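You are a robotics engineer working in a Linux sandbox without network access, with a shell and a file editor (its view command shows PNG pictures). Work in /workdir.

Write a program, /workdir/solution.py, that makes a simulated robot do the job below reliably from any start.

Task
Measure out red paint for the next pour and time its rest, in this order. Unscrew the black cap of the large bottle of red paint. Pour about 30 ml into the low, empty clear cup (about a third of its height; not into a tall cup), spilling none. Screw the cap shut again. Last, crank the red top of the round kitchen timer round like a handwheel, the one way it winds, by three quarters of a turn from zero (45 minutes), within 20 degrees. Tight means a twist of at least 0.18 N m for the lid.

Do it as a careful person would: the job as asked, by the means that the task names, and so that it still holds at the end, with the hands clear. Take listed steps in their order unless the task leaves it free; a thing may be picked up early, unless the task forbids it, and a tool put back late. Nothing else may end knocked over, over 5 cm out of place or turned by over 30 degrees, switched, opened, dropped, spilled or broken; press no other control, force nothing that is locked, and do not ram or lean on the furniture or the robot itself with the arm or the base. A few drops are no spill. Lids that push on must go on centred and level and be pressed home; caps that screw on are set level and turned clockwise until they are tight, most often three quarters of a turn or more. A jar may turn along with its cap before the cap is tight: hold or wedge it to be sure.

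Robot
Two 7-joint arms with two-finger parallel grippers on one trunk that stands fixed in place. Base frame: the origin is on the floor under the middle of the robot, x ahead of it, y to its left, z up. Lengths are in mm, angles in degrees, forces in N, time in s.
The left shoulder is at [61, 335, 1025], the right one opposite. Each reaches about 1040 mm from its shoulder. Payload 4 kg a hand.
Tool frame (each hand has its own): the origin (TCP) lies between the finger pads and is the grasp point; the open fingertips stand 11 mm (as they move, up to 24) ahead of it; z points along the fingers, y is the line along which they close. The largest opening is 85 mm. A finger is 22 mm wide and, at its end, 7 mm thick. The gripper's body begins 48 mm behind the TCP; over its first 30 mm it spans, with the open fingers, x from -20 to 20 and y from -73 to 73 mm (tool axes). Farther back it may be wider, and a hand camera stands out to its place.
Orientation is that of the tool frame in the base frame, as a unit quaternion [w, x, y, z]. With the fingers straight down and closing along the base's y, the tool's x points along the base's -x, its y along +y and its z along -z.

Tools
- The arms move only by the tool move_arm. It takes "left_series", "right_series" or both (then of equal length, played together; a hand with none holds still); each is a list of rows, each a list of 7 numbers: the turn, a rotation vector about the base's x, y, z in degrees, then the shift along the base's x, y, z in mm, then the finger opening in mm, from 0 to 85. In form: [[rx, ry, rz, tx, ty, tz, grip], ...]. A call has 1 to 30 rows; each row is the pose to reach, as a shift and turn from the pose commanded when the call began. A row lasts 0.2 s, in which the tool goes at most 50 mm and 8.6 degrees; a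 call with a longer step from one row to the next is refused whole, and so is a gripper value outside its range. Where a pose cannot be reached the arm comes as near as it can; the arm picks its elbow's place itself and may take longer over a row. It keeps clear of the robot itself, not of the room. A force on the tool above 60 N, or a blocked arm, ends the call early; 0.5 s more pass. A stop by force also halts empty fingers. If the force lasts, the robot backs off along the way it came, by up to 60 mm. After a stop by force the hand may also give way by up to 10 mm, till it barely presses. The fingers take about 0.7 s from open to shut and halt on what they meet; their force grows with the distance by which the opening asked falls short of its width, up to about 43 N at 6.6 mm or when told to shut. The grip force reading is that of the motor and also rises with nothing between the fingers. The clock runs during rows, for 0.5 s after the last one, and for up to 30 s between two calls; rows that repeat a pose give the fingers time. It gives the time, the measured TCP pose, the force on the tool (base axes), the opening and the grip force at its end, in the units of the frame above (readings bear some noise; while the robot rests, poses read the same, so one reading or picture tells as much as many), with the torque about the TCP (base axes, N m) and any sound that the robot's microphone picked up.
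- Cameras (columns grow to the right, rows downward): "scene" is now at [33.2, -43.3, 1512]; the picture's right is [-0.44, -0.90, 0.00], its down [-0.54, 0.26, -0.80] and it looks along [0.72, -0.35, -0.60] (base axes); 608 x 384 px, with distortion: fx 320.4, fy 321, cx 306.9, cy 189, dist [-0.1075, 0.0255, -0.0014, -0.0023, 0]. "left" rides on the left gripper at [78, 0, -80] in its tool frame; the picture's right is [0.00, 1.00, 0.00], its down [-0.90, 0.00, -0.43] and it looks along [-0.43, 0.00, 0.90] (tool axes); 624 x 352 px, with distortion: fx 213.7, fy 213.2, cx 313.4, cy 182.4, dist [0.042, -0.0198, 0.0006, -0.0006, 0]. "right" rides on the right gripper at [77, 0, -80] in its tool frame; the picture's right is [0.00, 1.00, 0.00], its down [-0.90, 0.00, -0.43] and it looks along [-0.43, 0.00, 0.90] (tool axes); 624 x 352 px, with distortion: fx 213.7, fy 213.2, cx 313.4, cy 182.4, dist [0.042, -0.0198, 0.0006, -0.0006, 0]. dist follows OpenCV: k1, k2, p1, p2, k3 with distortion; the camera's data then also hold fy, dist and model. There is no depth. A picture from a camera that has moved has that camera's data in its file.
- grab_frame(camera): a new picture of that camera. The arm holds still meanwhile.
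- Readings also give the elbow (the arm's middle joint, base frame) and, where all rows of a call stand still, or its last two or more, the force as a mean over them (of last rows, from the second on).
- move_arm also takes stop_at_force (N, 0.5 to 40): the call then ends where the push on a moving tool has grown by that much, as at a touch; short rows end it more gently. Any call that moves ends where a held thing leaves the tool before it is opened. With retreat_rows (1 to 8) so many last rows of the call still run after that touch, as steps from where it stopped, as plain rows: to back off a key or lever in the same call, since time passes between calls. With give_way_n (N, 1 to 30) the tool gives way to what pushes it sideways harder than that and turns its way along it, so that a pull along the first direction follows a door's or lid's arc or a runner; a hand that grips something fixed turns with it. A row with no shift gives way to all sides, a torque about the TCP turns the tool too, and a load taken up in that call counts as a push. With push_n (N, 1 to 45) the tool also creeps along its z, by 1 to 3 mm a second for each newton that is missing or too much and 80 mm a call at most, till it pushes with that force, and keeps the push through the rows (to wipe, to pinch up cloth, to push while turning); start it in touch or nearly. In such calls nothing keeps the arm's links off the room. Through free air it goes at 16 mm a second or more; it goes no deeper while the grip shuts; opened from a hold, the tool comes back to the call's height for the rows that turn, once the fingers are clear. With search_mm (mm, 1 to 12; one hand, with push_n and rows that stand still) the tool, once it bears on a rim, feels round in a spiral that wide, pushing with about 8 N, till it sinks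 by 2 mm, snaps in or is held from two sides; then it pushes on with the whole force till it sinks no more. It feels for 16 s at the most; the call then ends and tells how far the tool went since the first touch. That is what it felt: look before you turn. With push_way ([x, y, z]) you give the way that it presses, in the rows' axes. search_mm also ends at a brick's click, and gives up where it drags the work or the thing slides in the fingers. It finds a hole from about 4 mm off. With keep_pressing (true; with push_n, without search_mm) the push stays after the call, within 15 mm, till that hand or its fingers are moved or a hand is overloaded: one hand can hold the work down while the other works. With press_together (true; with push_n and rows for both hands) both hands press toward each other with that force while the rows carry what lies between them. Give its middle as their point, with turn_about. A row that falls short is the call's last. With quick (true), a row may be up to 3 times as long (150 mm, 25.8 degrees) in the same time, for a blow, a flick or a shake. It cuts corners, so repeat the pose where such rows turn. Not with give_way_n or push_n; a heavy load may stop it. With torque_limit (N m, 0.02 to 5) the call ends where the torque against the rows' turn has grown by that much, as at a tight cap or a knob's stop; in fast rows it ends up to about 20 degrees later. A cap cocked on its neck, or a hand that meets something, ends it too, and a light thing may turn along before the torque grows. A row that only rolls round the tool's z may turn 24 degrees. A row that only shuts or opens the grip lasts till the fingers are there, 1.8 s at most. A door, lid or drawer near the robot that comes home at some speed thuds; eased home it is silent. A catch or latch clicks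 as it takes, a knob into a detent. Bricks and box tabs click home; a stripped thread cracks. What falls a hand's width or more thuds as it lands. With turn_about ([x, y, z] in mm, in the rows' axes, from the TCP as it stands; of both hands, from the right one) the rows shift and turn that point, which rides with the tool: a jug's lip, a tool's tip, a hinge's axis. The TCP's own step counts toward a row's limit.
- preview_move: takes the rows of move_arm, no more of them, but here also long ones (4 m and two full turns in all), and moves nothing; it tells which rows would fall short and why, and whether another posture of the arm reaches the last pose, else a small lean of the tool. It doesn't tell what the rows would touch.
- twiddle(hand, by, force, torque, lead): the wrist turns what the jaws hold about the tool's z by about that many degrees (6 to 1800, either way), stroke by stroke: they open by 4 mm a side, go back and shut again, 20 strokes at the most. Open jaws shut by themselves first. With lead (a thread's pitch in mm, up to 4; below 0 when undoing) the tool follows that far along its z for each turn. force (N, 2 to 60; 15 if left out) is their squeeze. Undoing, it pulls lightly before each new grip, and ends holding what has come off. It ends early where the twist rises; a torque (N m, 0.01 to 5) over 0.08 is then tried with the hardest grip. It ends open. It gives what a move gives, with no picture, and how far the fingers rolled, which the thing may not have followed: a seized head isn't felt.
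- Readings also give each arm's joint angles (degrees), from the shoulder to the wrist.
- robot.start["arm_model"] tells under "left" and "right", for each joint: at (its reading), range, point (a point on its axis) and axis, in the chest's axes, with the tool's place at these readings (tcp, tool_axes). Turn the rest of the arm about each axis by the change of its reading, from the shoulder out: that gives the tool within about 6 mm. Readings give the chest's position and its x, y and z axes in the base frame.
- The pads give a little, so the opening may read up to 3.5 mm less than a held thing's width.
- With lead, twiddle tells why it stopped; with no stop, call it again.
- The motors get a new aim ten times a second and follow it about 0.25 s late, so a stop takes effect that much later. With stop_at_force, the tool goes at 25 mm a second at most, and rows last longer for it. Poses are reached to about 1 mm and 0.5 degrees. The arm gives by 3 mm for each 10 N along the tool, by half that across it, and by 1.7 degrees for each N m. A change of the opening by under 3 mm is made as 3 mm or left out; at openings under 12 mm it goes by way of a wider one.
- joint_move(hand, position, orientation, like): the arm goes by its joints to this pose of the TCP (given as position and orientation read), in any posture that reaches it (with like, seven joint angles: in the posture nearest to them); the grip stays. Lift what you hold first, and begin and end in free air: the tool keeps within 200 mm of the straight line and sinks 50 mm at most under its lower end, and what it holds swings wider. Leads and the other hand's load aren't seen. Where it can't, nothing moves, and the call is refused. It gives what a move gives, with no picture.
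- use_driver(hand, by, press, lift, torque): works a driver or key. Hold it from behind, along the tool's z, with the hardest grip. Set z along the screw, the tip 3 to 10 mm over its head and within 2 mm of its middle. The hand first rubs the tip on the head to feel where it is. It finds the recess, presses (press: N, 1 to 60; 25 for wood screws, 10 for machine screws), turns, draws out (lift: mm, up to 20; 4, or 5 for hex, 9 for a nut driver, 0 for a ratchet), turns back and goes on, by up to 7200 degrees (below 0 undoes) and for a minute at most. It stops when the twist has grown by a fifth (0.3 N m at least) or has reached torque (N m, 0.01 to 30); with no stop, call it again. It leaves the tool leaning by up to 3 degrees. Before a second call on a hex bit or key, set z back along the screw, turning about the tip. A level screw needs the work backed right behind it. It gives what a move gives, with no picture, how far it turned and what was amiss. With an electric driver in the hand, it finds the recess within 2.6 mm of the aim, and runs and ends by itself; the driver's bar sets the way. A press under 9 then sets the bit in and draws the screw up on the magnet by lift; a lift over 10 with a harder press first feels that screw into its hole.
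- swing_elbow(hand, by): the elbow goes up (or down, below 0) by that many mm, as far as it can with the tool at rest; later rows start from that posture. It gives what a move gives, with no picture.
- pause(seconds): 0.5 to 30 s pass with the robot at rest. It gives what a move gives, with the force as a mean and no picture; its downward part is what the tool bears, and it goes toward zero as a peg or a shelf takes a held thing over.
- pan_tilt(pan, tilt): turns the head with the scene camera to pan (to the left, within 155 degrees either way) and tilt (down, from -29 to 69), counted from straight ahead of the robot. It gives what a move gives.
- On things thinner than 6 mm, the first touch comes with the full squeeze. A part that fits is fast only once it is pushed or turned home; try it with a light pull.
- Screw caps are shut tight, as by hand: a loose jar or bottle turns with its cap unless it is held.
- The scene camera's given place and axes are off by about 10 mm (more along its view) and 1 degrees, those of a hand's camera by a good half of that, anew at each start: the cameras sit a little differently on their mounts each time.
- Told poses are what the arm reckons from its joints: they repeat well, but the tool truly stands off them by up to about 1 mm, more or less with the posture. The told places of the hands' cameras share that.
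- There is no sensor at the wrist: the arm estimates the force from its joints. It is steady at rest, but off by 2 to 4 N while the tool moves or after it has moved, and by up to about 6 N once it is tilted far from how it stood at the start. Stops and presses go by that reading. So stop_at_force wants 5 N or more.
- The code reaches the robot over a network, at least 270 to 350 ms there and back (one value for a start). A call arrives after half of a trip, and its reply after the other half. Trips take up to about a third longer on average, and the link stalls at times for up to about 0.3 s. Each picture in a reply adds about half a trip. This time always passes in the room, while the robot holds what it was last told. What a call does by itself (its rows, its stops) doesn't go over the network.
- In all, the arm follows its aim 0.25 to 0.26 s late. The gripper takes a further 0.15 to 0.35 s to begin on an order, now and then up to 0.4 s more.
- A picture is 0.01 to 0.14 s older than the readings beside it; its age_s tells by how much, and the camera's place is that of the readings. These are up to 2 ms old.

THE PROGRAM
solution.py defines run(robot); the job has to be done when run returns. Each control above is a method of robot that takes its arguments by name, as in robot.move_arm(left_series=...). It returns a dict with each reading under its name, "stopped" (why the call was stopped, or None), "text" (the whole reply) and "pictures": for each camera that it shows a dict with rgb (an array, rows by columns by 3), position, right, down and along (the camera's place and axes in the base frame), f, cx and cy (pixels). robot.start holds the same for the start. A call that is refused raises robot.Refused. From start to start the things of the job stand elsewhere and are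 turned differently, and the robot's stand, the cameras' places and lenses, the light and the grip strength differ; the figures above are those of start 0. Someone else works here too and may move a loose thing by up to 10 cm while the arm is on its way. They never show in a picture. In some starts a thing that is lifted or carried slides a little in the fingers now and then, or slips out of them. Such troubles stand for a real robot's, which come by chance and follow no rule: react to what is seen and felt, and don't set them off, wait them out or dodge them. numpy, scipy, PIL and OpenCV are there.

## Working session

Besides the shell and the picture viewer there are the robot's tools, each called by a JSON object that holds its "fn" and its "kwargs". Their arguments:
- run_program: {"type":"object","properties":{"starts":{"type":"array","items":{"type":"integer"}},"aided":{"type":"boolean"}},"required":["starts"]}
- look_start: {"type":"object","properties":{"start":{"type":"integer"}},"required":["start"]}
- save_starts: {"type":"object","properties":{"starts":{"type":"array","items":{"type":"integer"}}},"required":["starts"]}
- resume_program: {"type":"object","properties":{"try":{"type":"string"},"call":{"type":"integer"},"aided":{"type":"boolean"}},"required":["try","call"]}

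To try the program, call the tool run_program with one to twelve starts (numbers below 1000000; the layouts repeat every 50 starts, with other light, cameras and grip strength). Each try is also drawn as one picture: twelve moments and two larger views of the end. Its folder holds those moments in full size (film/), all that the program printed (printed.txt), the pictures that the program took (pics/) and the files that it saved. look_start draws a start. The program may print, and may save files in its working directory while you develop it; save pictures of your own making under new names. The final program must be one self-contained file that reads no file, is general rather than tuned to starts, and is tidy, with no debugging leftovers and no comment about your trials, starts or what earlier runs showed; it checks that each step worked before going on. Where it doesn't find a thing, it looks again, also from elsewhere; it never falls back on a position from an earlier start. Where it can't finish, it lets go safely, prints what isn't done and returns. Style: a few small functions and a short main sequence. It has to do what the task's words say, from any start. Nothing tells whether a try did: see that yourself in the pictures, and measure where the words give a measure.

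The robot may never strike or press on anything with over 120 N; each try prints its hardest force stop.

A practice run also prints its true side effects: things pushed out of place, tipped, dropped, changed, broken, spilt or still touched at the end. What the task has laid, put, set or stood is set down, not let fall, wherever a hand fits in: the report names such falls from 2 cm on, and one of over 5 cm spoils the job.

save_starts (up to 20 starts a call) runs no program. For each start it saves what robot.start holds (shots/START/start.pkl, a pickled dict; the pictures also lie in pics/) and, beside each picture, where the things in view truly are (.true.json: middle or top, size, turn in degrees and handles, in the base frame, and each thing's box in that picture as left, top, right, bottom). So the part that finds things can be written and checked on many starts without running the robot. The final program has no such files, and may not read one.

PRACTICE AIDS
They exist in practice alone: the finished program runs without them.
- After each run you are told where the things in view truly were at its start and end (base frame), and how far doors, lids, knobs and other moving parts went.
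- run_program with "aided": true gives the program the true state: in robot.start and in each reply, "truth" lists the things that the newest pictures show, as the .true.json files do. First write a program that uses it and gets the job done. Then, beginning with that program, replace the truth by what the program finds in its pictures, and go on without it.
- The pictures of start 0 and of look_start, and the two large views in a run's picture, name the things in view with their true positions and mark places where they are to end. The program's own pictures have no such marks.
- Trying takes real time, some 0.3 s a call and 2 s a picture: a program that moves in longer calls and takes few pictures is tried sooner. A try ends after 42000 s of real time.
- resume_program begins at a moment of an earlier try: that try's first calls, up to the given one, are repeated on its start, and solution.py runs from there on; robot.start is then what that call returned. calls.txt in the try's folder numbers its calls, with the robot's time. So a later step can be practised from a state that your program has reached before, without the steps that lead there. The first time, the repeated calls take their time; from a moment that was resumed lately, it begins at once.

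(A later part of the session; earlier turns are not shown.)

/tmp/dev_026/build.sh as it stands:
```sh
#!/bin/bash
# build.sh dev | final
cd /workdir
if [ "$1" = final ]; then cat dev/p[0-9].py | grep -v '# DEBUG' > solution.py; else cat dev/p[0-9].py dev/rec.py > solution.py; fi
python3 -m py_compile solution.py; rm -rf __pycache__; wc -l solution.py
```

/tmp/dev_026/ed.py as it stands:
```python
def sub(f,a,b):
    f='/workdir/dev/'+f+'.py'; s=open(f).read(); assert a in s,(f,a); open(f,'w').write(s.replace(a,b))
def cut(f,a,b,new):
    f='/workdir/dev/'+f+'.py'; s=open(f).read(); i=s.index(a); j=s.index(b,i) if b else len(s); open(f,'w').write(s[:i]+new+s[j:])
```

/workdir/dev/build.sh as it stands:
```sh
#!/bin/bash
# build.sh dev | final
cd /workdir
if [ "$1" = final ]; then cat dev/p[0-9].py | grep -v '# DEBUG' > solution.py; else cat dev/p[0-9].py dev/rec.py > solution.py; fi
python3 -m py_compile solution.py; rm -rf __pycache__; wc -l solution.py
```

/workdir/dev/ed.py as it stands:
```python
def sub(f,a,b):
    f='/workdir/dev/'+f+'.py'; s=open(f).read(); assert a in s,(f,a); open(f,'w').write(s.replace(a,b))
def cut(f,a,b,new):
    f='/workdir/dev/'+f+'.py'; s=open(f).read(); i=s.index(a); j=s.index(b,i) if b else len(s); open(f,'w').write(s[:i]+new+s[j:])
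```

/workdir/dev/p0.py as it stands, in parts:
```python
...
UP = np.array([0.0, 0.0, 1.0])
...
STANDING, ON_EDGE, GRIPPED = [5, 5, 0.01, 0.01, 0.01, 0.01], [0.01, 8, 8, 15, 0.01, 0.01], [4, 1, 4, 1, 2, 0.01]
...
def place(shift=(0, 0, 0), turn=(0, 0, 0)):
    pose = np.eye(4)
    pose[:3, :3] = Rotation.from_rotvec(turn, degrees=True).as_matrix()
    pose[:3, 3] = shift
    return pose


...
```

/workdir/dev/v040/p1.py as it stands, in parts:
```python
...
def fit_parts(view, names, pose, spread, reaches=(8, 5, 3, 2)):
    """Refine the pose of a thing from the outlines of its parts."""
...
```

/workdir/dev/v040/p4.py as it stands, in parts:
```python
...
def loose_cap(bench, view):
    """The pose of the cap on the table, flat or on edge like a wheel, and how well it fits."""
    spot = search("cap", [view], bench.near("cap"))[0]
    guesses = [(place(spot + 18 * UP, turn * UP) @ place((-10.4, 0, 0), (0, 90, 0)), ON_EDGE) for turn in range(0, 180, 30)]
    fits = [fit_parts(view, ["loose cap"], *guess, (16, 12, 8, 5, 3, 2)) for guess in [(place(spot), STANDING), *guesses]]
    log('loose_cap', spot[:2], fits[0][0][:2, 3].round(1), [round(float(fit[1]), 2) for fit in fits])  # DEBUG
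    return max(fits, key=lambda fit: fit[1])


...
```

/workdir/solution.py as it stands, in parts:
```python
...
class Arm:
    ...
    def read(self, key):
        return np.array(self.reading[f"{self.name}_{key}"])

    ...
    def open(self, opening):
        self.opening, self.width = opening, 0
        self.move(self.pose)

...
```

```bash
cd /workdir/dev && cat p2.py p3.py rec.py; cat xb.sh capsum.sh lg.sh; ls /workdir/runs | tail -20
```

```text
# ---------------------------------------------------------------- arms

class Arm:
    """One arm with its gripper and camera.

    pose is the pose last commanded, width that of the thing held (0 for none), load a held bottle's pose in the tool.
    """

    def __init__(self, robot, name):
        self.robot, self.name = robot, name
        self.side = 1 if name == "left" else -1
        self.shoulder = np.array([61.0, 335.0 * self.side, 1025.0])
        self.reading, self.opening, self.mount = robot.start, 85, np.eye(4)
        self.pose, self.width, self.load = self.measured(), 0, None

    def read(self, key):
        return np.array(self.reading[f"{self.name}_{key}"])

    def measured(self):
        return place(self.read("position"), Rotation.from_quat(np.roll(self.read("orientation"), -1)).as_rotvec(degrees=True))

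    def move(self, *way, step=35, turn_step=7, **options):
        """Go through the poses in straight lines; gives why it stopped early, or None."""
        poses = [p for a, b in zip((self.pose, *way), way) for p in between(a, b, step, turn_step)]
        for first in range(0, len(poses), 30):
            part = poses[first:first + 30]
            rows = [np.r_[(*change(self.pose, p)[::-1], self.opening)].tolist() for p in part]
            self.reading = self.robot.move_arm(**{self.name + "_series": rows}, **options)
            self.pose = part[-1]
            shift, turn = np.linalg.norm(change(self.pose, self.measured()), axis=1)
            stopped = self.reading["stopped"] or ("it fell short" if shift > 8 or turn > 4 else None)
            if stopped or "push_n" in options:
                self.pose = self.measured()
            if self.read("finger_gap") < self.width - 5:
                self.width = 0
                raise Trouble(f"the {self.name} hand lost what it held")
            if stopped:
                return stopped
        return None

    def go(self, *way, **options):
        stopped = self.move(*way, **options)
        if stopped == "it fell short" and np.linalg.norm(change(self.pose, way[-1])[0]) < 30:
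            stopped = self.move(way[-1], **options)
        if stopped:
            raise Trouble(f"the {self.name} arm stopped: {stopped}")

    def open(self, opening):
        self.opening, self.width = opening, 0
        self.move(self.pose)

    def take(self, width):
        self.opening = 0
        self.move(self.pose)
        if abs(self.read("finger_gap") - width) > 3.5:
            raise Trouble(f"the {self.name} hand missed its grip")
        self.width = width

    def twiddle(self, **options):
        self.reading = self.robot.twiddle(hand=self.name, **options)
        self.pose, self.width = self.measured(), 0
        return self.reading["stopped"] or ""

    def look(self):
        return View(self.robot.grab_frame(camera=self.name)["pictures"][self.name], self.mount)

    def wrist(self, pose):
        return apply(pose, -WRIST * UP) - self.shoulder

    def strain(self, *poses):
        """0 where the arm is at ease in all the poses, 1 where it is all but stretched, folded or at the other arm."""
        spans = np.linalg.norm([self.wrist(pose) for pose in poses], axis=1)
        across = max(-self.side * pose[1, 3] for pose in poses)
        return max((spans.max() - 660) / 62, (400 - spans.min()) / 115, (across - 225) / 95, 0)

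    def within(self, pose, span=728):
        """The pose shifted level, if need be, till the wrist is no farther than the span from the shoulder."""
        wrist = self.wrist(pose)
        flat = np.sqrt(np.clip(wrist @ wrist, 330 ** 2, span ** 2) - wrist[2] ** 2)
        return place(wrist * [1, 1, 0] * (flat / np.hypot(*wrist[:2]) - 1)) @ pose

    def aloft(self, pose):
        """The pose lifted over all that stands on the table, and drawn into easy reach."""
        return self.within(raised(pose, max(ALOFT - pose[2, 3], 0)), 690)

    def twist(self):
        """How far the wrist is rolled about the tool's z."""
        return self.side * self.read("joint angles")[6]

    def travel(self, pose):
        """Go up, swing over into an untwisted posture with the elbow high, and come down to the pose."""
        up, twist = self.aloft(self.pose), self.twist()
        self.go(up, *[up @ place(turn=-share * twist * UP) for share in (0.5, 1) if abs(twist) > 100])
        over = self.aloft(pose)
        like = [-self.side * bearing(self.wrist(over)), 45, 0, 90, 0, -120 * over[2, 2] - 70, 0]
        try:
            self.reading = self.robot.joint_move(
                hand=self.name, position=over[:3, 3].tolist(), like=np.array(like).tolist(),
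                orientation=np.roll(Rotation.from_matrix(over[:3, :3]).as_quat(), 1).tolist())
            self.pose = self.measured() if self.reading["stopped"] else over
        except self.robot.Refused:
            self.go(over)
        self.go(pose)

    def park(self):
        self.opening, rest = 85, aim((520, 420 * self.side, ALOFT), 0, 42)
        if not np.allclose(self.pose, rest):
            self.travel(rest)

    def withdraw(self):
        """Open the fingers, draw them back from whatever is between them, and park."""
        if self.pose[2, 3] < ALOFT - 10:
            self.open(min(float(self.read("finger_gap")) + 25, 85))
            clear = raised(self.pose, 28)
            self.move(clear, backed(clear, STANDOFF * (1 + clear[2, 2])), step=15)
        self.park()


# ---------------------------------------------------------------- planning

class Bench:
    """What is known: the table's front edge, where the things are, where the bottle was, and the timer's setting."""

    def __init__(self):
        self.edge, self.places, self.home = None, {}, None
        self.zero, self.wound = None, 0.0

    def depth(self, points):
        return points[..., 0] - np.polyval(self.edge, points[..., 1])

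    def spots(self):
        """Where the things may stand: on the front part of the table."""
        return GRID[abs(self.depth(GRID) - 190) < 190]

    def near(self, name):
        return GRID[apart(GRID, self.places[name]) < 22]

    def room(self, spots):
        """How far a bottle at each spot would stand from the other things and from the ends of the free table."""
        gaps = [apart(spots, spot) - BULK[name][0] for name, spot in self.places.items() if name != "bottle"]
        return np.min([*gaps, self.depth(spots) + 20, FREE_DEPTH + 20 - self.depth(spots)], 0) - BULK["bottle"][0]

    def cramped(self, spots):
        return np.maximum(1 - self.room(spots) / 250, 0)

    def crowding(self, poses, balls, but):
        """0 where the balls that ride with the tool keep well clear of the things, 1 where they all but touch."""
        centres = np.array([apply(pose, balls[:, :3]) for pose in poses])

        def gap(across, top):
            return (np.hypot(np.maximum(across, 0), np.maximum(centres[..., 2] - TABLE - top, 0)) - balls[:, 3]).min()

        gaps = [gap(apart(centres, spot) - BULK[name][0], BULK[name][1]) for name, spot in self.places.items() if name != but]
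        return max(0, (25 - min(gaps)) / 20, (10 - gap(FREE_DEPTH - self.depth(centres), 60)) / 40)


def cheapest(options):
    """Of (loads, value) pairs, the value whose loads keep farthest under 1, with its cost."""
    return min(((np.sum(np.power(loads, 4)), value) for loads, value in options), key=lambda option: option[0])


def side_grip(spot, heading):
    return aim(spot + GRIP_HEIGHT * UP, heading, GRIP_PITCH)


def headings(arm, spot):
    """Headings from which the arm may come to a spot, each with how awkward it is."""
    straight = bearing(spot - arm.shoulder)
    return [(straight + off, (abs(off) + 40) / 140) for off in range(-60, 61, 10) if abs(straight + off) < 95]


def plan_grip(bench, arm, spot):
    def option(heading, awkward):
        grip = side_grip(spot, heading)
        way = [backed(grip, d) for d in (0, STANDOFF / 2, STANDOFF)]
        return (awkward, arm.strain(*way), bench.crowding(way, HAND, "bottle")), grip

    return cheapest(option(*heading) for heading in headings(arm, spot))


def plan_stand(bench, arm, near):
    """The grip with which the bottle can be stood at a spot, or as near to it as there is room."""
    def option(spot):
        cost, grip = plan_grip(bench, arm, spot)
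        return (cost ** 0.25, (apart(spot, near) / 60) ** 0.25, max(1.3 - bench.room(spot) / 20, 0)), grip

    return cheapest(option(under(near) + shift) for shift in [0, *np.vstack([ring(r, 0, range(0, 360, 30)) for r in (35, 70, 110)])])


def plan_route(bench, arm, goal):
    """The poses over which the bottle is lifted and taken round the other things to above the goal."""
    start, end = at_height(arm.pose, CARRY_HEIGHT), at_height(goal, CARRY_HEIGHT)
    a, b = start[:3, 3], end[:3, 3]

    def option(spot):
        share = apart(a, spot) / (apart(a, spot) + apart(spot, b) + 1)
        via = aim(spot + CARRY_HEIGHT * UP, (1 - share) * bearing(start[:3, 2]) + share * bearing(end[:3, 2]), GRIP_PITCH)
        tight = np.maximum(1 - bench.room(np.r_[np.linspace(a, spot, 25), np.linspace(spot, b, 25)]) / 45, 0)
        return (arm.strain(via), (apart(a, spot) + apart(spot, b) - apart(a, b) + 100) / 500, *tight), via

    return start, cheapest(option(spot) for spot in GRID[::8, ::8].reshape(-1, 3) if bench.room(spot) > 30)[1], end


def cap_grip(arm, foot, pitch=90, turn=0):
    """The grip on a cap whose rim is at foot, with the fingertips just short of that rim."""
    height = 1.5 + 10.5 * np.sin(np.radians(pitch)) + 11 * np.cos(np.radians(pitch))
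    return backed(aim(foot + height * UP, bearing(foot - arm.shoulder) + turn, pitch), 12)


def looking_down(grip, spot):
    """The grip, lifted and shifted so that the camera is straight over the spot."""
    return place(spot - under(apply(grip, CAMERA)) + 80 * UP) @ grip


def plan_cap_grip(bench, arm, spot, pitches=(90, 75, 60, 45), turns=range(-80, 81, 20)):
    """The pitch, as steep as may be, and the turn with which the arm reaches a cap on the table."""
    def option(pitch, turn):
        grip = cap_grip(arm, spot, pitch, turn)
        return ((pitch < 90) * (250 - pitch) / 160, abs(turn) / 100, arm.strain(grip, raised(grip, 60)),
                bench.crowding([grip, looking_down(grip, spot)], HAND[:-3], "cap")), (pitch, turn)

    return cheapest(option(pitch, turn) for pitch in pitches for turn in turns)


def hindrance(grip, spot):
    """0 where the hand on the bottle leaves ample room for an upright hand at the spot, 1 where it leaves none."""
    return max(115 - (apart(apply(grip, HAND[:, :3]), spot) - HAND[:, 3]).min(), 0) / 40


def front_spots(bench, arm, depths):
    return [np.array([np.polyval(bench.edge, y) + depth, y, TABLE]) for y in arm.side * np.arange(-60, 540, 20) for depth in depths]


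def plan_cap_rest(bench, turner, grip):
    """A spot for the cap well in from the table's edge, beside the bottle and clear of the other hand at grip."""
    bottle = bench.places["bottle"]

    def option(spot):
        rolled = [cap_grip(turner, spot, REST_PITCH) @ place(turn=roll * UP) for roll in range(0, 360, 60)]
        return (turner.strain(raised(rolled[0], 90)), bench.crowding(rolled, HAND[:-3], "cap"), hindrance(grip, spot),
                110 / (bench.depth(spot) + 20), bench.cramped(spot), bench.cramped(np.linspace(bottle, spot)).max(),
                apart(spot, bottle) / 350, *(100 / (apart(spot, bench.places[name]) + 1) for name in ("bottle", "cup", "timer"))), spot

    return cheapest(option(spot) for spot in front_spots(bench, turner, range(50, 180, 20)))


def plan_work(bench, holder, turner):
    """The holder's grip at a free spot of the table over which the turner can stand upright."""
    def option(spot, trouble):
        strain = turner.strain(aim(spot + 180 * UP, 0, 90))
        cost, grip = plan_grip(bench, holder, spot) if strain < 1.35 else (999, side_grip(spot, 0))
        in_the_way = hindrance(grip, bench.places["cap"]) if "cap" in bench.places else 0
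        return (strain, (strain / 1.15) ** 5, cost ** 0.25, in_the_way, trouble, 44 / (bench.depth(spot) + 20),
                bench.cramped(spot), apart(spot, bench.places["cup"]) / 900), grip

    others = front_spots(bench, turner, (20, 28, 38, 50, 70, 90, 110, 135))
    return cheapest([option(bench.places["bottle"], 0)] + [option(spot, 0.85) for spot in others])


def poured(holder, grip, roll):
    """The pose at a roll of the wrist; as the bottle tips, it comes lower and nearer to the cup."""
    away = np.interp(roll, (30, 78), (1, 0))
    return raised(grip, away * (CARRY_HEIGHT - POUR_HEIGHT)) @ place((0, -20 * away * holder.side, 0), holder.side * roll * UP)


def over_cup(holder, grip, load, cup):
    """The grip, shifted so that the bottle's mouth is over the cup when the paint runs."""
    return place((cup - apply(poured(holder, grip, 88) @ load, 153 * UP)) * [1, 1, 0]) @ grip


def plan_pour(bench, holder):
    """The upright pose from which rolling the wrist brings the bottle's mouth over the cup."""
    cup = bench.places["cup"]

    def option(heading, awkward):
        grip = over_cup(holder, aim(cup + POUR_HEIGHT * UP, heading, GRIP_PITCH), np.linalg.inv(side_grip(0, 0)), cup)
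        way = [poured(holder, grip, roll) for roll in (0, 30, 60, 80, 100)]
        unsafe = np.clip(1.4 - bench.room(way[0][:3, 3]) / 30, 0, 1.1)
        return (awkward, holder.strain(grip), bench.crowding(way, HAND, "bottle"), unsafe), grip

    return cheapest(option(*heading) for heading in headings(holder, cup))


def plan_watch(bench, turner, grip):
    """A pose from which the turner's camera sees into the cup from under the bottle's mouth."""
    def option(off):
        pose = aim(bench.places["cup"], bearing(grip[:3, 2]) - turner.side * off, 30) @ place((12, 0, -222))
        return ((abs(off - 80) + 40) / 100, turner.strain(pose), bench.crowding([pose], HAND[:-3], "bottle")), pose

    return cheapest(option(off) for off in range(60, 131, 10))


def plan_roles(bench, arms):
    """The arms as holder and turner, whichever way round suits the places of the things."""
    def cost(holder, turner):
        plans = [plan_grip(bench, holder, bench.places["bottle"]), plan_work(bench, holder, turner), plan_pour(bench, holder)]
        plans.append(plan_watch(bench, turner, plans[-1][1]))
        if "cap" in bench.places:
            crossed = max(holder.side * bench.places["cap"][1] / 150, 0)
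            plans += plan_cap_grip(bench, turner, bench.places["cap"]), (crossed ** 4, None)
        return sum(plan[0] for plan in plans)

    return min((arms, arms[::-1]), key=lambda pair: cost(*pair))


def on_dial(timer, heading):
    """The pose in which the lower corners of the fingertips are just over the timer's top."""
    return aim(timer + DIAL_HEIGHT * UP, heading, 18) @ place(-FINGER_CORNER)


def before_dial(timer, heading):
    """The pose from which the camera reads the timer's scale."""
    return backed(aim(timer + 75 * UP, heading, 15), 80)


def plan_strokes(bench, arms):
    """The arm for the timer, the heading at which its strokes begin, and their length."""
    timer = bench.places["timer"]

    def option(arm, first, stroke, awkward):
        way = [on_dial(timer, first - turn) for turn in np.linspace(0, stroke, 5)]
        way += [before_dial(timer, first), before_dial(timer, first - stroke)]
        return (awkward, (110 - stroke) / 85, arm.strain(*way), bench.crowding(way, HAND[:-3], "timer")), (arm, first, stroke)

    return cheapest(option(arm, heading + stroke / 2, stroke, awkward)
                    for arm in arms for heading, awkward in headings(arm, timer) for stroke in (70, 46, 30))




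import pickle as _pickle, time as _time, traceback as _tb
_log = open('log.txt', 'w')
def log(*a): print(*a, file=_log, flush=True)
class _Rec:
    def __init__(s, robot):
        s._r = robot; s.start = robot.start; s.Refused = robot.Refused; s.last = robot.start; s.n = 0; s.tt = {}; s.f = open('frames.pkl', 'wb')
    def __getattr__(s, name):
        def call(**k):
            try: r = getattr(s._r, name)(**k)
            except s._r.Refused as e:
                log('REFUSED', name, str(e)[:300]); raise
            s.n += 1
            who = '>'.join(f.name for f in _tb.extract_stack() if f.filename.endswith('solution.py') and f.name not in ('call', 'run', '<module>', 'go', 'move'))
            if 'left_position' in r:
                s.last = r
                hs = [k['hand']] if 'hand' in k else [h for h in ('left', 'right') if h + '_series' in k]
                ex = ' / '.join(l for l in r['text'].split('\n') if not l.startswith(('left', 'right', 'chest', 'head', 'time')))
                log(f"#{s.n} t={r['time']} {who} {name}", *[f"{h} p={r[h+'_position']} F={r[h+'_ft_force']} T={r[h+'_torque']} gap={r[h+'_finger_gap']} J={[round(j) for j in r[h+'_joint angles']]}" for h in hs], ex)
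            elif name == 'preview_move': log(f"#{s.n} {who} preview", r['text'][:250])
            for c, p in r.get('pictures', {}).items():
                q = dict(p); q['rgb'] = cv2.imencode('.png', p['rgb'])[1]
                _pickle.dump(dict(n=s.n, who=who, cam=c, pic=q, truth=r.get('truth'), last={a: b for a, b in s.last.items() if a not in ('pictures', 'truth')}), s.f); s.f.flush()
            if r.get('truth'):
                tt = {t['name']: f"{t['name'][:7]} {[round(x) for x in t['centre']]} y{t.get('yaw','')} t{t.get('tilt','')} {t.get('now','')}" for t in r['truth'] if t['name'] in ('large paint bottle', 'clean paint cup', 'dial', 'kitchen timer') or t['name'] == 'lid' and 30 < t['size'][0] < 45}
                new = [v for k, v in tt.items() if s.tt.get(k) != v]; s.tt.update(tt)
                if new: log(f'#{s.n}   truth', '; '.join(new))
            return r
        return call
_run = run
def run(robot):
    _run(_Rec(robot))
#!/bin/bash
cd /workdir; cat dev/p[0-9].py dev/$1.py dev/rec.py > solution.py; python3 -m py_compile solution.py; rm -rf __pycache__; date
#!/bin/bash
for d in "$@"; do echo "== $(basename $d)"; /workdir/dev/lg.sh $(basename $d) 400 | grep -E "^(seat|cap_gap|hollow|TROUBLE|REFUSED|poured|loose_cap)" | sed -E 's/loose_cap \[[^]]*\] (\[[^]]*\]) \[([0-9.]+).*/cap \1 \2/; s/poured ([0-9]+).*/ml \1/' | tr '\n' ';'; echo; done
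#!/bin/bash
sed 's/ move_arm//; s/, /,/g; s/\.0\b//g' /workdir/runs/$1/log.txt | cut -c1-${2:-200}
040_start72
040_start73
040_start74
040_start75
040_start76
040_start77
040_start78
040_start79
041_start53
041_start54
041_start55
041_start56
041_start63
041_start64
041_start65
041_start74
041_start75
041_start79
042_start75
043_start28
```

```bash
cd /workdir/dev && python3 - <<'E'
from ed import *
sub('p4','''    guesses = [(place(spot + 18 * UP, turn * UP) @ place((-10.4, 0, 0), (0, 90, 0)), ON_EDGE) for turn in range(0, 180, 30)]
    fits = [fit_parts(view, ["loose cap"], *guess, (16, 12, 8, 5, 3, 2)) for guess in [(place(spot), STANDING), *guesses]]
''','''    flat = [(place(guess), STANDING) for guess in (spot, bench.places["cap"])]
    wheels = [(place(spot + 18 * UP, turn * UP) @ place((-10.4, 0, 0), (0, 90, 0)), ON_EDGE) for turn in range(0, 180, 30)]
    fits = [fit_parts(view, ["loose cap"], *guess, (16, 12, 8, 5, 3, 2)) for guess in flat + wheels]
''')
E
./build.sh dev
```

```text
1110 solution.py
```

{"fn": "run_program", "kwargs": {"starts": [100,101,102,103,104,105,107,109,110,111,112,113], "aided": true}}

```text
start 100: the program ran to its end; ended at 488 s after 216 calls; force stops 0; side effects: none; picture: runs/044_start100/film.png
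truly, at the start (base frame, mm): large paint bottle middle [870.0, 73.0, 854.0], turned -131.0 degrees; clean paint cup middle [684.0, -329.0, 802.0], turned -29.0 degrees; dial middle [700.0, -502.0, 828.0], turned to 0.0 degrees (shut 0.0, open 355.0)
truly, at the end (base frame, mm): large paint bottle middle [871.0, 73.0, 854.0], turned -123.0 degrees; clean paint cup middle [684.0, -329.0, 802.0], turned -29.0 degrees; dial middle [704.0, -503.0, 828.0], turned to 266.9 degrees (shut 0.0, open 355.0); kitchen timer middle [704.0, -503.0, 797.0], turned 17.0 degrees
truly, parts that move: dial turns from 0 (shut) to 355 (open) degrees: 0 at the start, 0 to 269 on the way, 266.9 at the end
The cup holds about 33 ml.

start 101: the program ran to its end; ended at 479 s after 218 calls; force stops 0; side effects: none; picture: runs/044_start101/film.png
truly, at the start (base frame, mm): large paint bottle middle [833.0, 279.0, 854.0], turned -167.0 degrees; clean paint cup middle [720.0, 4.0, 802.0], turned 22.0 degrees; dial middle [796.0, -336.0, 828.0], turned to 0.0 degrees (shut 0.0, open 355.0)
truly, at the end (base frame, mm): large paint bottle middle [835.0, 281.0, 854.0], turned -169.0 degrees; clean paint cup middle [720.0, 4.0, 802.0], turned 22.0 degrees; dial middle [798.0, -336.0, 828.0], turned to 269.2 degrees (shut 0.0, open 355.0); lid middle [835.0, 281.0, 921.0], turned -122.0 degrees; kitchen timer middle [798.0, -336.0, 797.0], turned -46.0 degrees
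truly, parts that move: dial turns from 0 (shut) to 355 (open) degrees: 0 at the start, 0 to 271 on the way, 269.2 at the end; kitchen scale tare button slides from 0 (shut) to 2 (open) mm: -0 at the start, -0 to -0 on the way, -0 at the end
The cup holds about 30 ml.

start 102: the program ran to its end; ended at 466 s after 220 calls; force stops 0; side effects: none; picture: runs/044_start102/film.png
truly, at the start (base frame, mm): large paint bottle middle [787.0, 146.0, 854.0], turned 43.0 degrees; clean paint cup middle [793.0, 48.0, 802.0], turned -71.0 degrees; dial middle [874.0, -216.0, 828.0], turned to 0.0 degrees (shut 0.0, open 355.0); lid middle [787.0, 146.0, 921.0], turned 43.0 degrees
truly, at the end (base frame, mm): large paint bottle middle [788.0, 147.0, 854.0], turned 48.0 degrees; clean paint cup middle [793.0, 48.0, 802.0], turned -71.0 degrees; dial middle [877.0, -218.0, 828.0], turned to 277.7 degrees (shut 0.0, open 355.0); lid middle [788.0, 147.0, 921.0], turned 99.0 degrees
truly, parts that move: dial turns from 0 (shut) to 355 (open) degrees: 0 at the start, 0 to 279.6 on the way, 277.7 at the end
The cup holds about 27 ml.

start 103: the program ran to its end; ended at 468 s after 218 calls; force stops 0; side effects: none; picture: runs/044_start103/film.png
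truly, at the start (base frame, mm): large paint bottle middle [833.0, -159.0, 854.0], turned 3.0 degrees; clean paint cup middle [747.0, -153.0, 802.0], turned 98.0 degrees; dial middle [780.0, -439.0, 828.0], turned to 0.0 degrees (shut 0.0, open 355.0); lid middle [833.0, -159.0, 921.0], turned 3.0 degrees
truly, at the end (base frame, mm): large paint bottle middle [833.0, -159.0, 854.0], turned 5.0 degrees; clean paint cup middle [747.0, -153.0, 802.0], turned 98.0 degrees; dial middle [783.0, -440.0, 828.0], turned to 272.0 degrees (shut 0.0, open 355.0); kitchen timer middle [783.0, -440.0, 797.0], turned -13.0 degrees; lid middle [833.0, -159.0, 921.0], turned 28.0 degrees
truly, parts that move: dial turns from 0 (shut) to 355 (open) degrees: 0 at the start, 0 to 273.8 on the way, 272 at the end
The cup holds about 27 ml.

start 104: the program ran to its end; ended at 488 s after 223 calls; force stops 0; side effects: none; picture: runs/044_start104/film.png
truly, at the start (base frame, mm): large paint bottle middle [785.0, 298.0, 854.0], turned 133.0 degrees; clean paint cup middle [712.0, -47.0, 802.0], turned -66.0 degrees; dial middle [851.0, -211.0, 828.0], turned to 0.0 degrees (shut 0.0, open 355.0); lid middle [785.0, 298.0, 921.0], turned 133.0 degrees
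truly, at the end (base frame, mm): large paint bottle middle [785.0, 298.0, 854.0], turned 132.0 degrees; clean paint cup middle [712.0, -47.0, 802.0], turned -66.0 degrees; dial middle [852.0, -212.0, 828.0], turned to 273.3 degrees (shut 0.0, open 355.0); lid middle [785.0, 298.0, 921.0], turned 175.0 degrees
truly, parts that move: dial turns from 0 (shut) to 355 (open) degrees: 0 at the start, 0 to 275.2 on the way, 273.3 at the end; kitchen scale tare button slides from 0 (shut) to 2 (open) mm: -0 at the start, -0 to -0 on the way, -0 at the end
The cup holds about 28 ml.

start 105: the program ran to its end; ended at 470 s after 217 calls; force stops 0; side effects: none; picture: runs/044_start105/film.png
truly, at the start (base frame, mm): large paint bottle middle [904.0, 416.0, 854.0], turned -49.0 degrees; clean paint cup middle [918.0, -35.0, 802.0], turned 51.0 degrees; dial middle [802.0, -258.0, 828.0], turned to 0.0 degrees (shut 0.0, open 355.0)
truly, at the end (base frame, mm): large paint bottle middle [904.0, 415.0, 854.0], turned -51.0 degrees; clean paint cup middle [918.0, -35.0, 802.0], turned 51.0 degrees; dial middle [803.0, -259.0, 828.0], turned to 265.0 degrees (shut 0.0, open 355.0); kitchen timer middle [803.0, -259.0, 797.0], turned -98.0 degrees; lid middle [904.0, 415.0, 921.0], turned 2.0 degrees
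truly, parts that move: dial turns from 0 (shut) to 355 (open) degrees: 0 at the start, 0 to 266.9 on the way, 265 at the end; kitchen scale tare button slides from 0 (shut) to 2 (open) mm: -0 at the start, -0 to -0 on the way, -0 at the end
The cup holds about 30 ml.

start 107: the program ran to its end; ended at 471 s after 218 calls; force stops 0; side effects: none; picture: runs/044_start107/film.png
truly, at the start (base frame, mm): large paint bottle middle [778.0, 213.0, 854.0], turned 73.0 degrees; clean paint cup middle [767.0, 73.0, 802.0], turned -167.0 degrees; dial middle [812.0, -353.0, 828.0], turned to 0.0 degrees (shut 0.0, open 355.0); lid middle [778.0, 213.0, 921.0], turned 73.0 degrees
truly, at the end (base frame, mm): large paint bottle middle [775.0, 212.0, 854.0], turned 67.0 degrees; clean paint cup middle [767.0, 73.0, 802.0], turned -167.0 degrees; dial middle [813.0, -354.0, 828.0], turned to 271.7 degrees (shut 0.0, open 355.0); lid middle [775.0, 212.0, 921.0], turned 115.0 degrees; kitchen timer middle [813.0, -354.0, 797.0], turned 8.0 degrees
truly, parts that move: dial turns from 0 (shut) to 355 (open) degrees: 0 at the start, 0 to 273.5 on the way, 271.7 at the end
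The cup holds about 30 ml.

start 109: the program ran to its end; ended at 457 s after 211 calls; force stops 0; side effects: none; picture: runs/044_start109/film.png
truly, at the start (base frame, mm): large paint bottle middle [836.0, 182.0, 854.0], turned -148.0 degrees; clean paint cup middle [856.0, -84.0, 802.0], turned -129.0 degrees; dial middle [681.0, -504.0, 828.0], turned to 0.0 degrees (shut 0.0, open 355.0)
truly, at the end (base frame, mm): large paint bottle middle [836.0, 182.0, 854.0], turned -146.0 degrees; clean paint cup middle [856.0, -84.0, 802.0], turned -129.0 degrees; dial middle [681.0, -504.0, 828.0], turned to 268.3 degrees (shut 0.0, open 355.0); kitchen timer middle [681.0, -504.0, 797.0], turned 107.0 degrees; lid middle [836.0, 182.0, 921.0], turned -103.0 degrees
truly, parts that move: dial turns from 0 (shut) to 355 (open) degrees: 0 at the start, 0 to 270.4 on the way, 268.3 at the end
The cup holds about 26 ml.

start 110: the program ran to its end; ended at 479 s after 217 calls; force stops 0; side effects: none; picture: runs/044_start110/film.png
truly, at the start (base frame, mm): large paint bottle middle [773.0, 333.0, 854.0], turned 110.0 degrees; clean paint cup middle [635.0, -138.0, 802.0], turned 47.0 degrees; dial middle [810.0, -117.0, 828.0], turned to 0.0 degrees (shut 0.0, open 355.0); lid middle [773.0, 333.0, 921.0], turned 110.0 degrees
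truly, at the end (base frame, mm): large paint bottle middle [773.0, 334.0, 854.0], turned 94.0 degrees; clean paint cup middle [635.0, -138.0, 802.0], turned 47.0 degrees; dial middle [809.0, -118.0, 828.0], turned to 270.5 degrees (shut 0.0, open 355.0); lid middle [773.0, 334.0, 921.0], turned 145.0 degrees
truly, parts that move: dial turns from 0 (shut) to 355 (open) degrees: 0 at the start, 0 to 273.1 on the way, 270.5 at the end; kitchen scale tare button slides from 0 (shut) to 2 (open) mm: -0 at the start, -0 to -0 on the way, -0 at the end
The cup holds about 30 ml.

start 111: the program ran to its end; ended at 757 s after 357 calls; force stops 0; side effects: none; picture: runs/044_start111/film.png
truly, at the start (base frame, mm): large paint bottle middle [793.0, 133.0, 854.0], turned -14.0 degrees; clean paint cup middle [882.0, -133.0, 802.0], turned 108.0 degrees; dial middle [809.0, 50.0, 828.0], turned to 0.0 degrees (shut 0.0, open 355.0); lid middle [793.0, 133.0, 921.0], turned -14.0 degrees
truly, at the end (base frame, mm): large paint bottle middle [763.0, 150.0, 854.0], turned 29.0 degrees; clean paint cup middle [882.0, -133.0, 802.0], turned 108.0 degrees; dial middle [818.0, 54.0, 828.0], turned to 267.4 degrees (shut 0.0, open 355.0); lid middle [763.0, 150.0, 921.0], turned 15.0 degrees
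truly, parts that move: dial turns from 0 (shut) to 355 (open) degrees: 0 at the start, 0 to 269.2 on the way, 267.4 at the end; kitchen scale tare button slides from 0 (shut) to 2 (open) mm: -0 at the start, -0 to -0 on the way, -0 at the end
Trying to unscrew the cap: the right hand lost what it held.
The cup holds about 26 ml.
Trying to screw the cap shut: the cap stood on edge.
Trying to screw the cap shut: the cap lay upside down.

start 112: the program ran to its end; ended at 465 s after 214 calls; force stops 0; side effects: none; picture: runs/044_start112/film.png
truly, at the start (base frame, mm): large paint bottle middle [630.0, 83.0, 854.0], turned 38.0 degrees; clean paint cup middle [813.0, -9.0, 802.0], turned 152.0 degrees; dial middle [824.0, -157.0, 828.0], turned to 0.0 degrees (shut 0.0, open 355.0); lid middle [630.0, 83.0, 921.0], turned 38.0 degrees
truly, at the end (base frame, mm): large paint bottle middle [631.0, 83.0, 854.0], turned 43.0 degrees; clean paint cup middle [813.0, -9.0, 802.0], turned 152.0 degrees; dial middle [830.0, -159.0, 828.0], turned to 272.6 degrees (shut 0.0, open 355.0); lid middle [631.0, 83.0, 921.0], turned 83.0 degrees
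truly, parts that move: dial turns from 0 (shut) to 355 (open) degrees: 0 at the start, 0 to 274.4 on the way, 272.6 at the end; kitchen scale tare button slides from 0 (shut) to 2 (open) mm: -0 at the start, -0 to -0 on the way, -0 at the end
The cup holds about 31 ml.

start 113: the program ran to its end; ended at 432 s after 204 calls; force stops 0; side effects: none; picture: runs/044_start113/film.png
truly, at the start (base frame, mm): large paint bottle middle [708.0, 282.0, 854.0], turned -24.0 degrees; clean paint cup middle [772.0, 103.0, 802.0], turned 6.0 degrees; dial middle [862.0, -23.0, 828.0], turned to 0.0 degrees (shut 0.0, open 355.0); lid middle [708.0, 282.0, 921.0], turned -24.0 degrees
truly, at the end (base frame, mm): large paint bottle middle [707.0, 280.0, 854.0], turned -31.0 degrees; clean paint cup middle [772.0, 103.0, 802.0], turned 6.0 degrees; dial middle [864.0, -27.0, 828.0], turned to 267.0 degrees (shut 0.0, open 355.0); lid middle [707.0, 280.0, 921.0], turned 18.0 degrees; lid middle [909.0, 478.0, 850.0], turned -70.0 degrees; lid middle [909.0, 544.0, 850.0], turned -110.0 degrees; small paint bottle middle [909.0, 478.0, 820.0], turned -70.0 degrees
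truly, parts that move: dial turns from 0 (shut) to 355 (open) degrees: 0 at the start, 0 to 268.9 on the way, 267 at the end
The cup holds about 29 ml.
```

```bash
cd /workdir; dev/capsum.sh runs/044*; dev/lg.sh 044_start111 230 | grep -vE "^(roll|locate|scale|wound|mount)" | sed -n '18,60p'
```

```text
== 044_start100
ml 32;cap [785.5 -58.3] 0.99;hollow [71. 88.] 198;seat 7.3;seat -7.9;cap_gap [-0.6  0.3  0.7];cap_gap [0.1 0.  0.1];
== 044_start101
ml 30;cap [ 717.  -501.5] 0.99;hollow [ 89. 103.] 183;seat 14.7;seat 0.4;cap_gap [-0.4  2.8  2.8];cap_gap [0.2 0.  0. ];
== 044_start102
ml 26;cap [802.9 420.4] 0.99;hollow [49. 64.] 145;seat 14.1;seat -0.1;cap_gap [2.8 2.8 2.7];cap_gap [ 0.  -0.2 -0.1];
== 044_start103
ml 26;cap [ 723.5 -520.9] 0.99;hollow [49. 53.] 130;seat -5;cap_gap [-0.2  3.2  0.6];cap_gap [ 0.1 -0.1  0.1];
== 044_start104
ml 27;cap [ 791.4 -421.2] 0.99;hollow [61. 69.] 166;seat 0.3;cap_gap [3.  0.1 3.2];cap_gap [0.3 0.1 0.2];
== 044_start105
ml 30;cap [ 829.  -420.8] 0.98;hollow [56. 67.] 156;seat 13.6;seat -1;cap_gap [ 2.8  2.9 -0.4];cap_gap [-0.1 -0.2  0. ];
== 044_start107
ml 30;cap [795.2 421.4] 0.99;hollow [78. 95.] 187;seat -5;cap_gap [2.9 2.8 2.8];cap_gap [0.2 0.2 0.1];
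== 044_start109
ml 26;cap [ 786.4 -379.4] 0.99;hollow [60. 72.] 171;seat 15;seat 0.6;cap_gap [0.3 3.1 3.1];cap_gap [0.2 0.  0.2];
== 044_start110
ml 30;cap [ 750.3 -460.2] 0.99;hollow [74. 87.] 165;seat -0.7;cap_gap [3.1 0.2 3.2];cap_gap [0.3 0.1 0.2];
== 044_start111
TROUBLE unscrew the cap the right hand lost what it held;ml 26;cap [794.2   0.9] 0.39;TROUBLE screw the cap shut the cap stood on edge;cap [831.1  -9.9] 0.99;hollow [12. 18.] 208;TROUBLE screw the cap shut the cap lay upside down;cap [786.6 178.8] 0.99;hollow [71. 89.] 181;seat -0.2;cap_gap [2.9 2.9 2.7];cap_gap [0.  0.  0.1];
== 044_start112
ml 31;cap [ 790.2 -419.6] 0.99;hollow [67. 80.] 179;seat -5;cap_gap [-0.2  2.9 -0.1];cap_gap [0.4 0.3 0.1];
== 044_start113
ml 29;cap [748.7 461. ] 0.99;hollow [ 91. 106.] 185;seat -0.4;cap_gap [3.2 3.2 3. ];cap_gap [0.2 0.1 0.1];
#19 t=61 open_bottle>present>hold_bottle>travel left p=[690.2,238.6,985.3] F=[-3.3,-0.5,-0.2] T=[0.02,0.12,0.23] gap=85.1 J=[4,50,31,110,59,-92,-32] 
#21 t=63.4 open_bottle>present>hold_bottle left p=[741.3,186,861.1] F=[-3.4,-0.1,1.4] T=[0.1,0.32,0.19] gap=85.1 J=[7,68,24,99,47,-90,-26] 
#23 t=64.9 open_bottle>present>hold_bottle left p=[751.2,175.6,858.7] F=[-4.3,0.2,0.6] T=[-0.02,0.06,0.42] gap=85.1 J=[7,68,24,97,46,-88,-27] 
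#24 t=67.1 open_bottle>present>hold_bottle>close_on_bottle left p=[793.1,133.2,851.7] F=[-3,1.3,0.4] T=[0,0.06,0.15] gap=85.1 J=[11,71,22,88,43,-80,-30] 
#25 t=69.4 open_bottle>present>hold_bottle>close_on_bottle>take left p=[792.9,133.4,852.3] F=[-3,1.5,0.4] T=[0.02,0.02,0.13] gap=50.4 J=[11,70,22,88,43,-80,-30] 
#26 t=72.3 open_bottle>present>carry left p=[792.7,133.5,899.6] F=[-3.4,-0.1,-2.5] T=[-0.08,0.06,0.24] gap=50.4 J=[12,65,24,91,45,-79,-34] 
#26   truth large p [793,133,902] y-14 t0 ; lid [793,133,969] y-14 t0 
in_hand cap 1 0.88 mid [792.9 133.6 901.8] cap [793.2 133.5 968.8] lean [ 0.2 -0.1] slid [ 0.2 -0.2  0.1]
#28 t=74.4 open_bottle>present>carry left p=[719.9,159.8,900.3] F=[-2.6,-0.8,-1.8] T=[0.11,0.1,0.22] gap=50.4 J=[10,61,24,106,46,-88,-25] 
#28   truth large p [720,159,902] y-13 t0 ; lid [720,159,969] y-13 t0 
#29   truth large p [721,159,902] y-13 t0 ; lid [721,159,969] y-13 t0 
in_hand cap 1 0.89 mid [720.4 159.7 901.8] cap [720.8 159.6 968.8] lean [ 0.4 -0.1] slid [-0.5 -0.2  0.4]
#30 t=80.2 open_bottle>present>carry left p=[704.9,-259.6,899.8] F=[-3.9,0.5,-0.8] T=[0.14,0.23,0.23] gap=50.4 J=[49,66,12,79,0,-48,-11] 
#30   truth large p [705,-260,902] y-11 t0 ; lid [706,-260,969] y-11 t0 
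in_hand cap 1 0.91 mid [ 704.8 -259.3  901.9] cap [ 705.4 -259.7  968.9] lean [ 0.5 -0.3] slid [ 0.1 -0.1 -0.3]
#32 t=84.1 open_bottle>present>set_down left p=[705.5,-259.6,851.9] F=[-2.8,-1.9,1.1] T=[0.18,0.24,0.49] gap=50.4 J=[49,72,12,76,-1,-51,-11] 
#32   truth large p [706,-260,854] y-11 t0 ; lid [706,-260,921] y-11 t0 
#33 t=85.5 open_bottle>present>set_down>open left p=[705,-259.9,850.8] F=[-3.2,-0.2,0.4] T=[0,0.14,0.35] gap=69.9 J=[49,72,12,76,-1,-51,-11] 
in_hand cap 1 0.91 mid [ 705.3 -259.6  853.7] cap [ 705.8 -260.   920.7] lean [ 0.4 -0.4] slid [ 0.9 -0.4 -0.2]
#35 t=87.1 open_bottle>present>close_on_bottle left p=[704.9,-260.1,851.6] F=[-3.5,0.1,-0.2] T=[-0.06,0.06,0.33] gap=69.9 J=[49,72,12,76,-1,-51,-11] 
#36 t=89.1 open_bottle>present>close_on_bottle>take left p=[705.4,-260.2,851.7] F=[-2.9,-0.2,-0.3] T=[-0.03,0.05,0.27] gap=50.4 J=[49,72,12,76,-1,-51,-11] 
in_hand cap 1 0.91 mid [ 705.2 -259.6  853.7] cap [ 705.7 -260.   920.7] lean [ 0.4 -0.3] slid [-0.1 -0.3 -0.6]
#38 t=91 open_bottle>unscrew>travel right p=[535.6,-425.4,1020.3] F=[1.2,0.5,3.1] T=[-0.1,0.32,-0.19] gap=60.4 J=[-80,14,-68,127,-16,1,34] 
#39 t=96.7 open_bottle>unscrew>travel joint_move right p=[676,-263.1,1019.9] F=[-1.3,-0.9,2.1] T=[0.25,-0.2,0.03] gap=60.4 J=[12,46,17,42,-12,93,6] 
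#40 t=97.9 open_bottle>unscrew>travel right p=[706,-260.3,963.3] F=[0.5,-1.2,2] T=[0.23,-0.02,0.16] gap=60.4 J=[12,53,19,39,-15,90,7] 
#41 t=99.6 open_bottle>unscrew right p=[705.3,-259.5,934.2] F=[0.8,0.9,0.7] T=[-0.08,0.12,0] gap=60.4 J=[12,53,19,44,-15,85,7] 
#42 t=101.7 open_bottle>unscrew>take right p=[705.8,-260.1,934.3] F=[-0.6,-0.8,1.1] T=[-0.14,0.03,-0.02] gap=35.9 J=[12,53,19,44,-15,85,7] 
#43 t=128.1 open_bottle>unscrew><genexpr>>twiddle twiddle right p=[705.8,-261,943] F=[-1.6,0.7,1.6] T=[-0.07,-0.18,-0.04] gap=35.9 J=[0,54,-18,42,14,86,155] fingers rolled: -340 / strokes: 3 / stopped: it has come off its thread a
#43   truth lid [705,-261,929] y-31 t0 
#44 t=129.9 open_bottle>unscrew right p=[705.3,-260.9,976.7] F=[-1.2,-0.6,-0.5] T=[0.23,-0.15,-0.11] gap=35.9 J=[1,54,-18,36,14,91,155] 
#44   truth lid [705,-260,963] y-31 t0 
#45 t=133.3 open_bottle>lay_cap right p=[793.3,-419.3,827.8] F=[-0.5,-1.2,1.7] T=[0.22,0,0.13] gap=0 J=[-11,60,-10,50,11,55,127] stopped in row 11 (right hand): the held thing left the tool; the commanded pose is now the measured 
#45   truth lid [834,-297,798] y-82 t90 
TROUBLE unscrew the cap the right hand lost what it held
#46 t=134.9 let_go>withdraw>open right p=[793.3,-419.2,827.6] F=[-0.7,-1.4,2.1] T=[0.31,0.01,-0.01] gap=24.9 J=[-11,60,-10,50,11,55,127] 
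#46   truth lid [804,-96,798] y98 t90 
#47 t=136.3 let_go>withdraw right p=[792.9,-419.7,858.4] F=[-1.4,-1.1,0.5] T=[0.05,-0.19,-0.03] gap=24.9 J=[-11,59,-11,48,11,59,127] 
#47   truth lid [790,-1,798] y98 t90 
#48 t=142.3 let_go>withdraw>park>travel right p=[760.4,-415.8,1020.5] F=[0.1,2,0.6] T=[-0.21,0.07,-0.11] gap=84.7 J=[-4,48,9,40,-7,78,8] 
#48   truth lid [789,1,798] y98 t90 
#49 t=147.1 let_go>withdraw>park>travel joint_move right p=[535.2,-426,1019.7] F=[2.3,2.2,3.9] T=[-0.16,0.54,-0.45] gap=84.7 J=[-80,15,-68,127,-17,1,36] 
#50 t=148.1 let_go>withdraw>park>travel right p=[520,-420.6,1019.5] F=[2.1,3.1,3.6] T=[-0.28,0.62,-0.42] gap=84.7 J=[-88,14,-75,130,-17,0,36] 
#50   truth large p [705,-260,854] y-11 t0 
```

View /workdir/runs/044_start111/film.png

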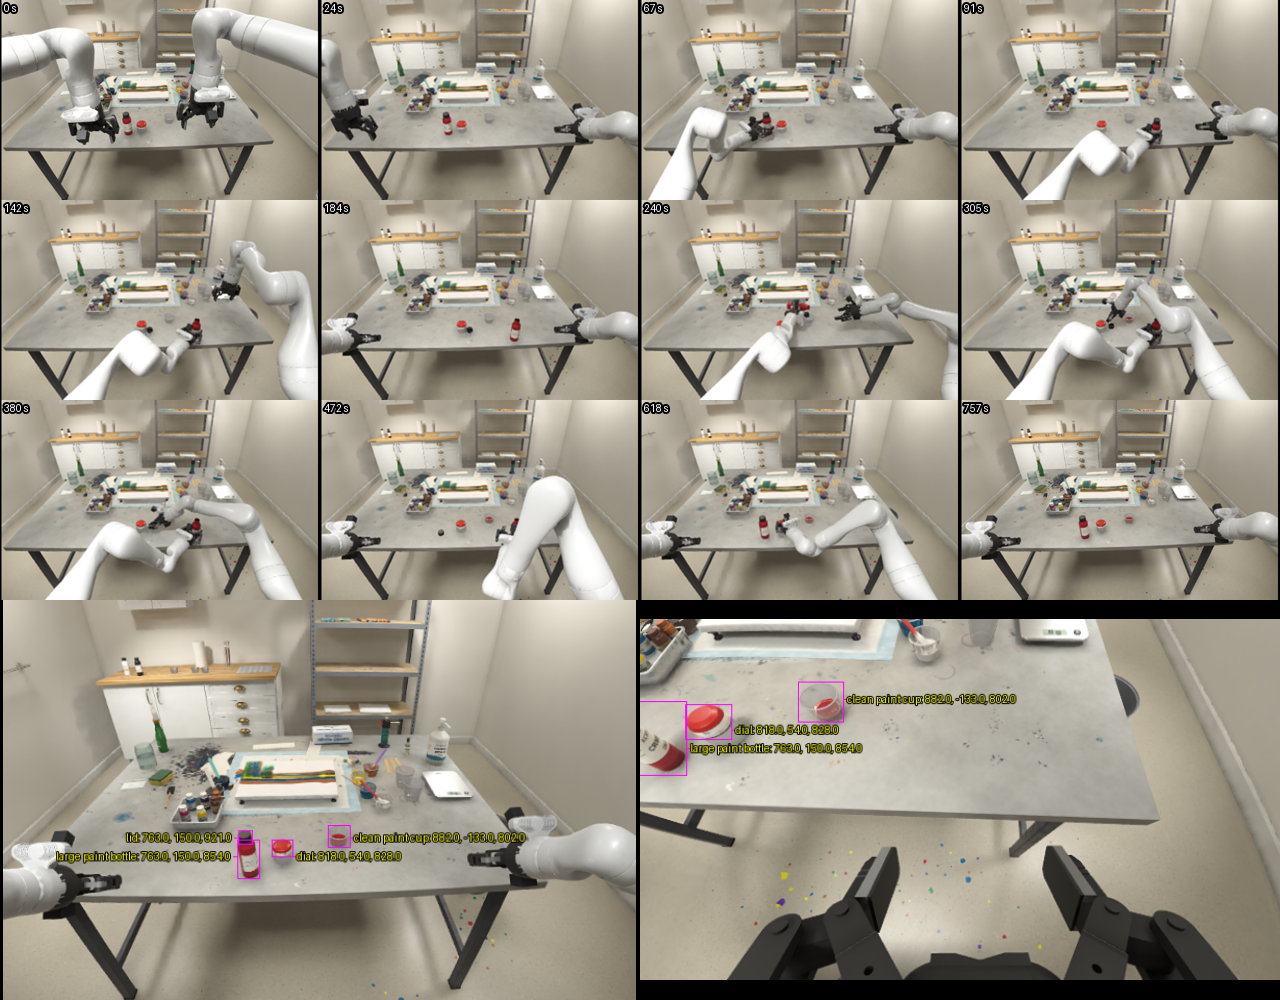

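```bash
cd /workdir && mkdir -p dev/v044 && cp dev/p[0-9].py dev/v044/ && dev/build.sh final && grep -nE "log\(|DEBUG|truth|pickle|open\(['\"]|imwrite|start [0-9]" solution.py; python3 -m pyflakes solution.py 2>&1 | head; python3 - <<'E'
import ast,re
s=open('/workdir/solution.py').read()
t=ast.parse(s)
names=[n.name for n in ast.walk(t) if isinstance(n,(ast.FunctionDef,ast.ClassDef))]
for n in t.body:
    if isinstance(n,ast.Assign):
        for x in ast.walk(n.targets[0]):
            if isinstance(x,ast.Name): names.append(x.id)
print('unused',[n for n in names if len(re.findall(r'\b'+n+r'\b',s))<2])
print('longest line',max(map(len,s.split('\n'))))
print('longest fn',sorted([(n.end_lineno-n.lineno+1,n.name) for n in ast.walk(t) if isinstance(n,ast.FunctionDef)])[-5:])
E
```

```text
1062 solution.py
242:    light = np.log(cv2.GaussianBlur(view.grey, (0, 0), 1.5) + 10)
275:    light = np.log(view.grey + 10)
308:        for channel in cv2.split(np.log(view.picture["rgb"].astype(np.float32) + 10))[::2]:
python3.13: No module named pyflakes
unused ['run']
longest line 135
longest fn [(18, 'move'), (19, 'close_bottle'), (20, 'dose'), (20, 'run'), (22, 'survey')]
```

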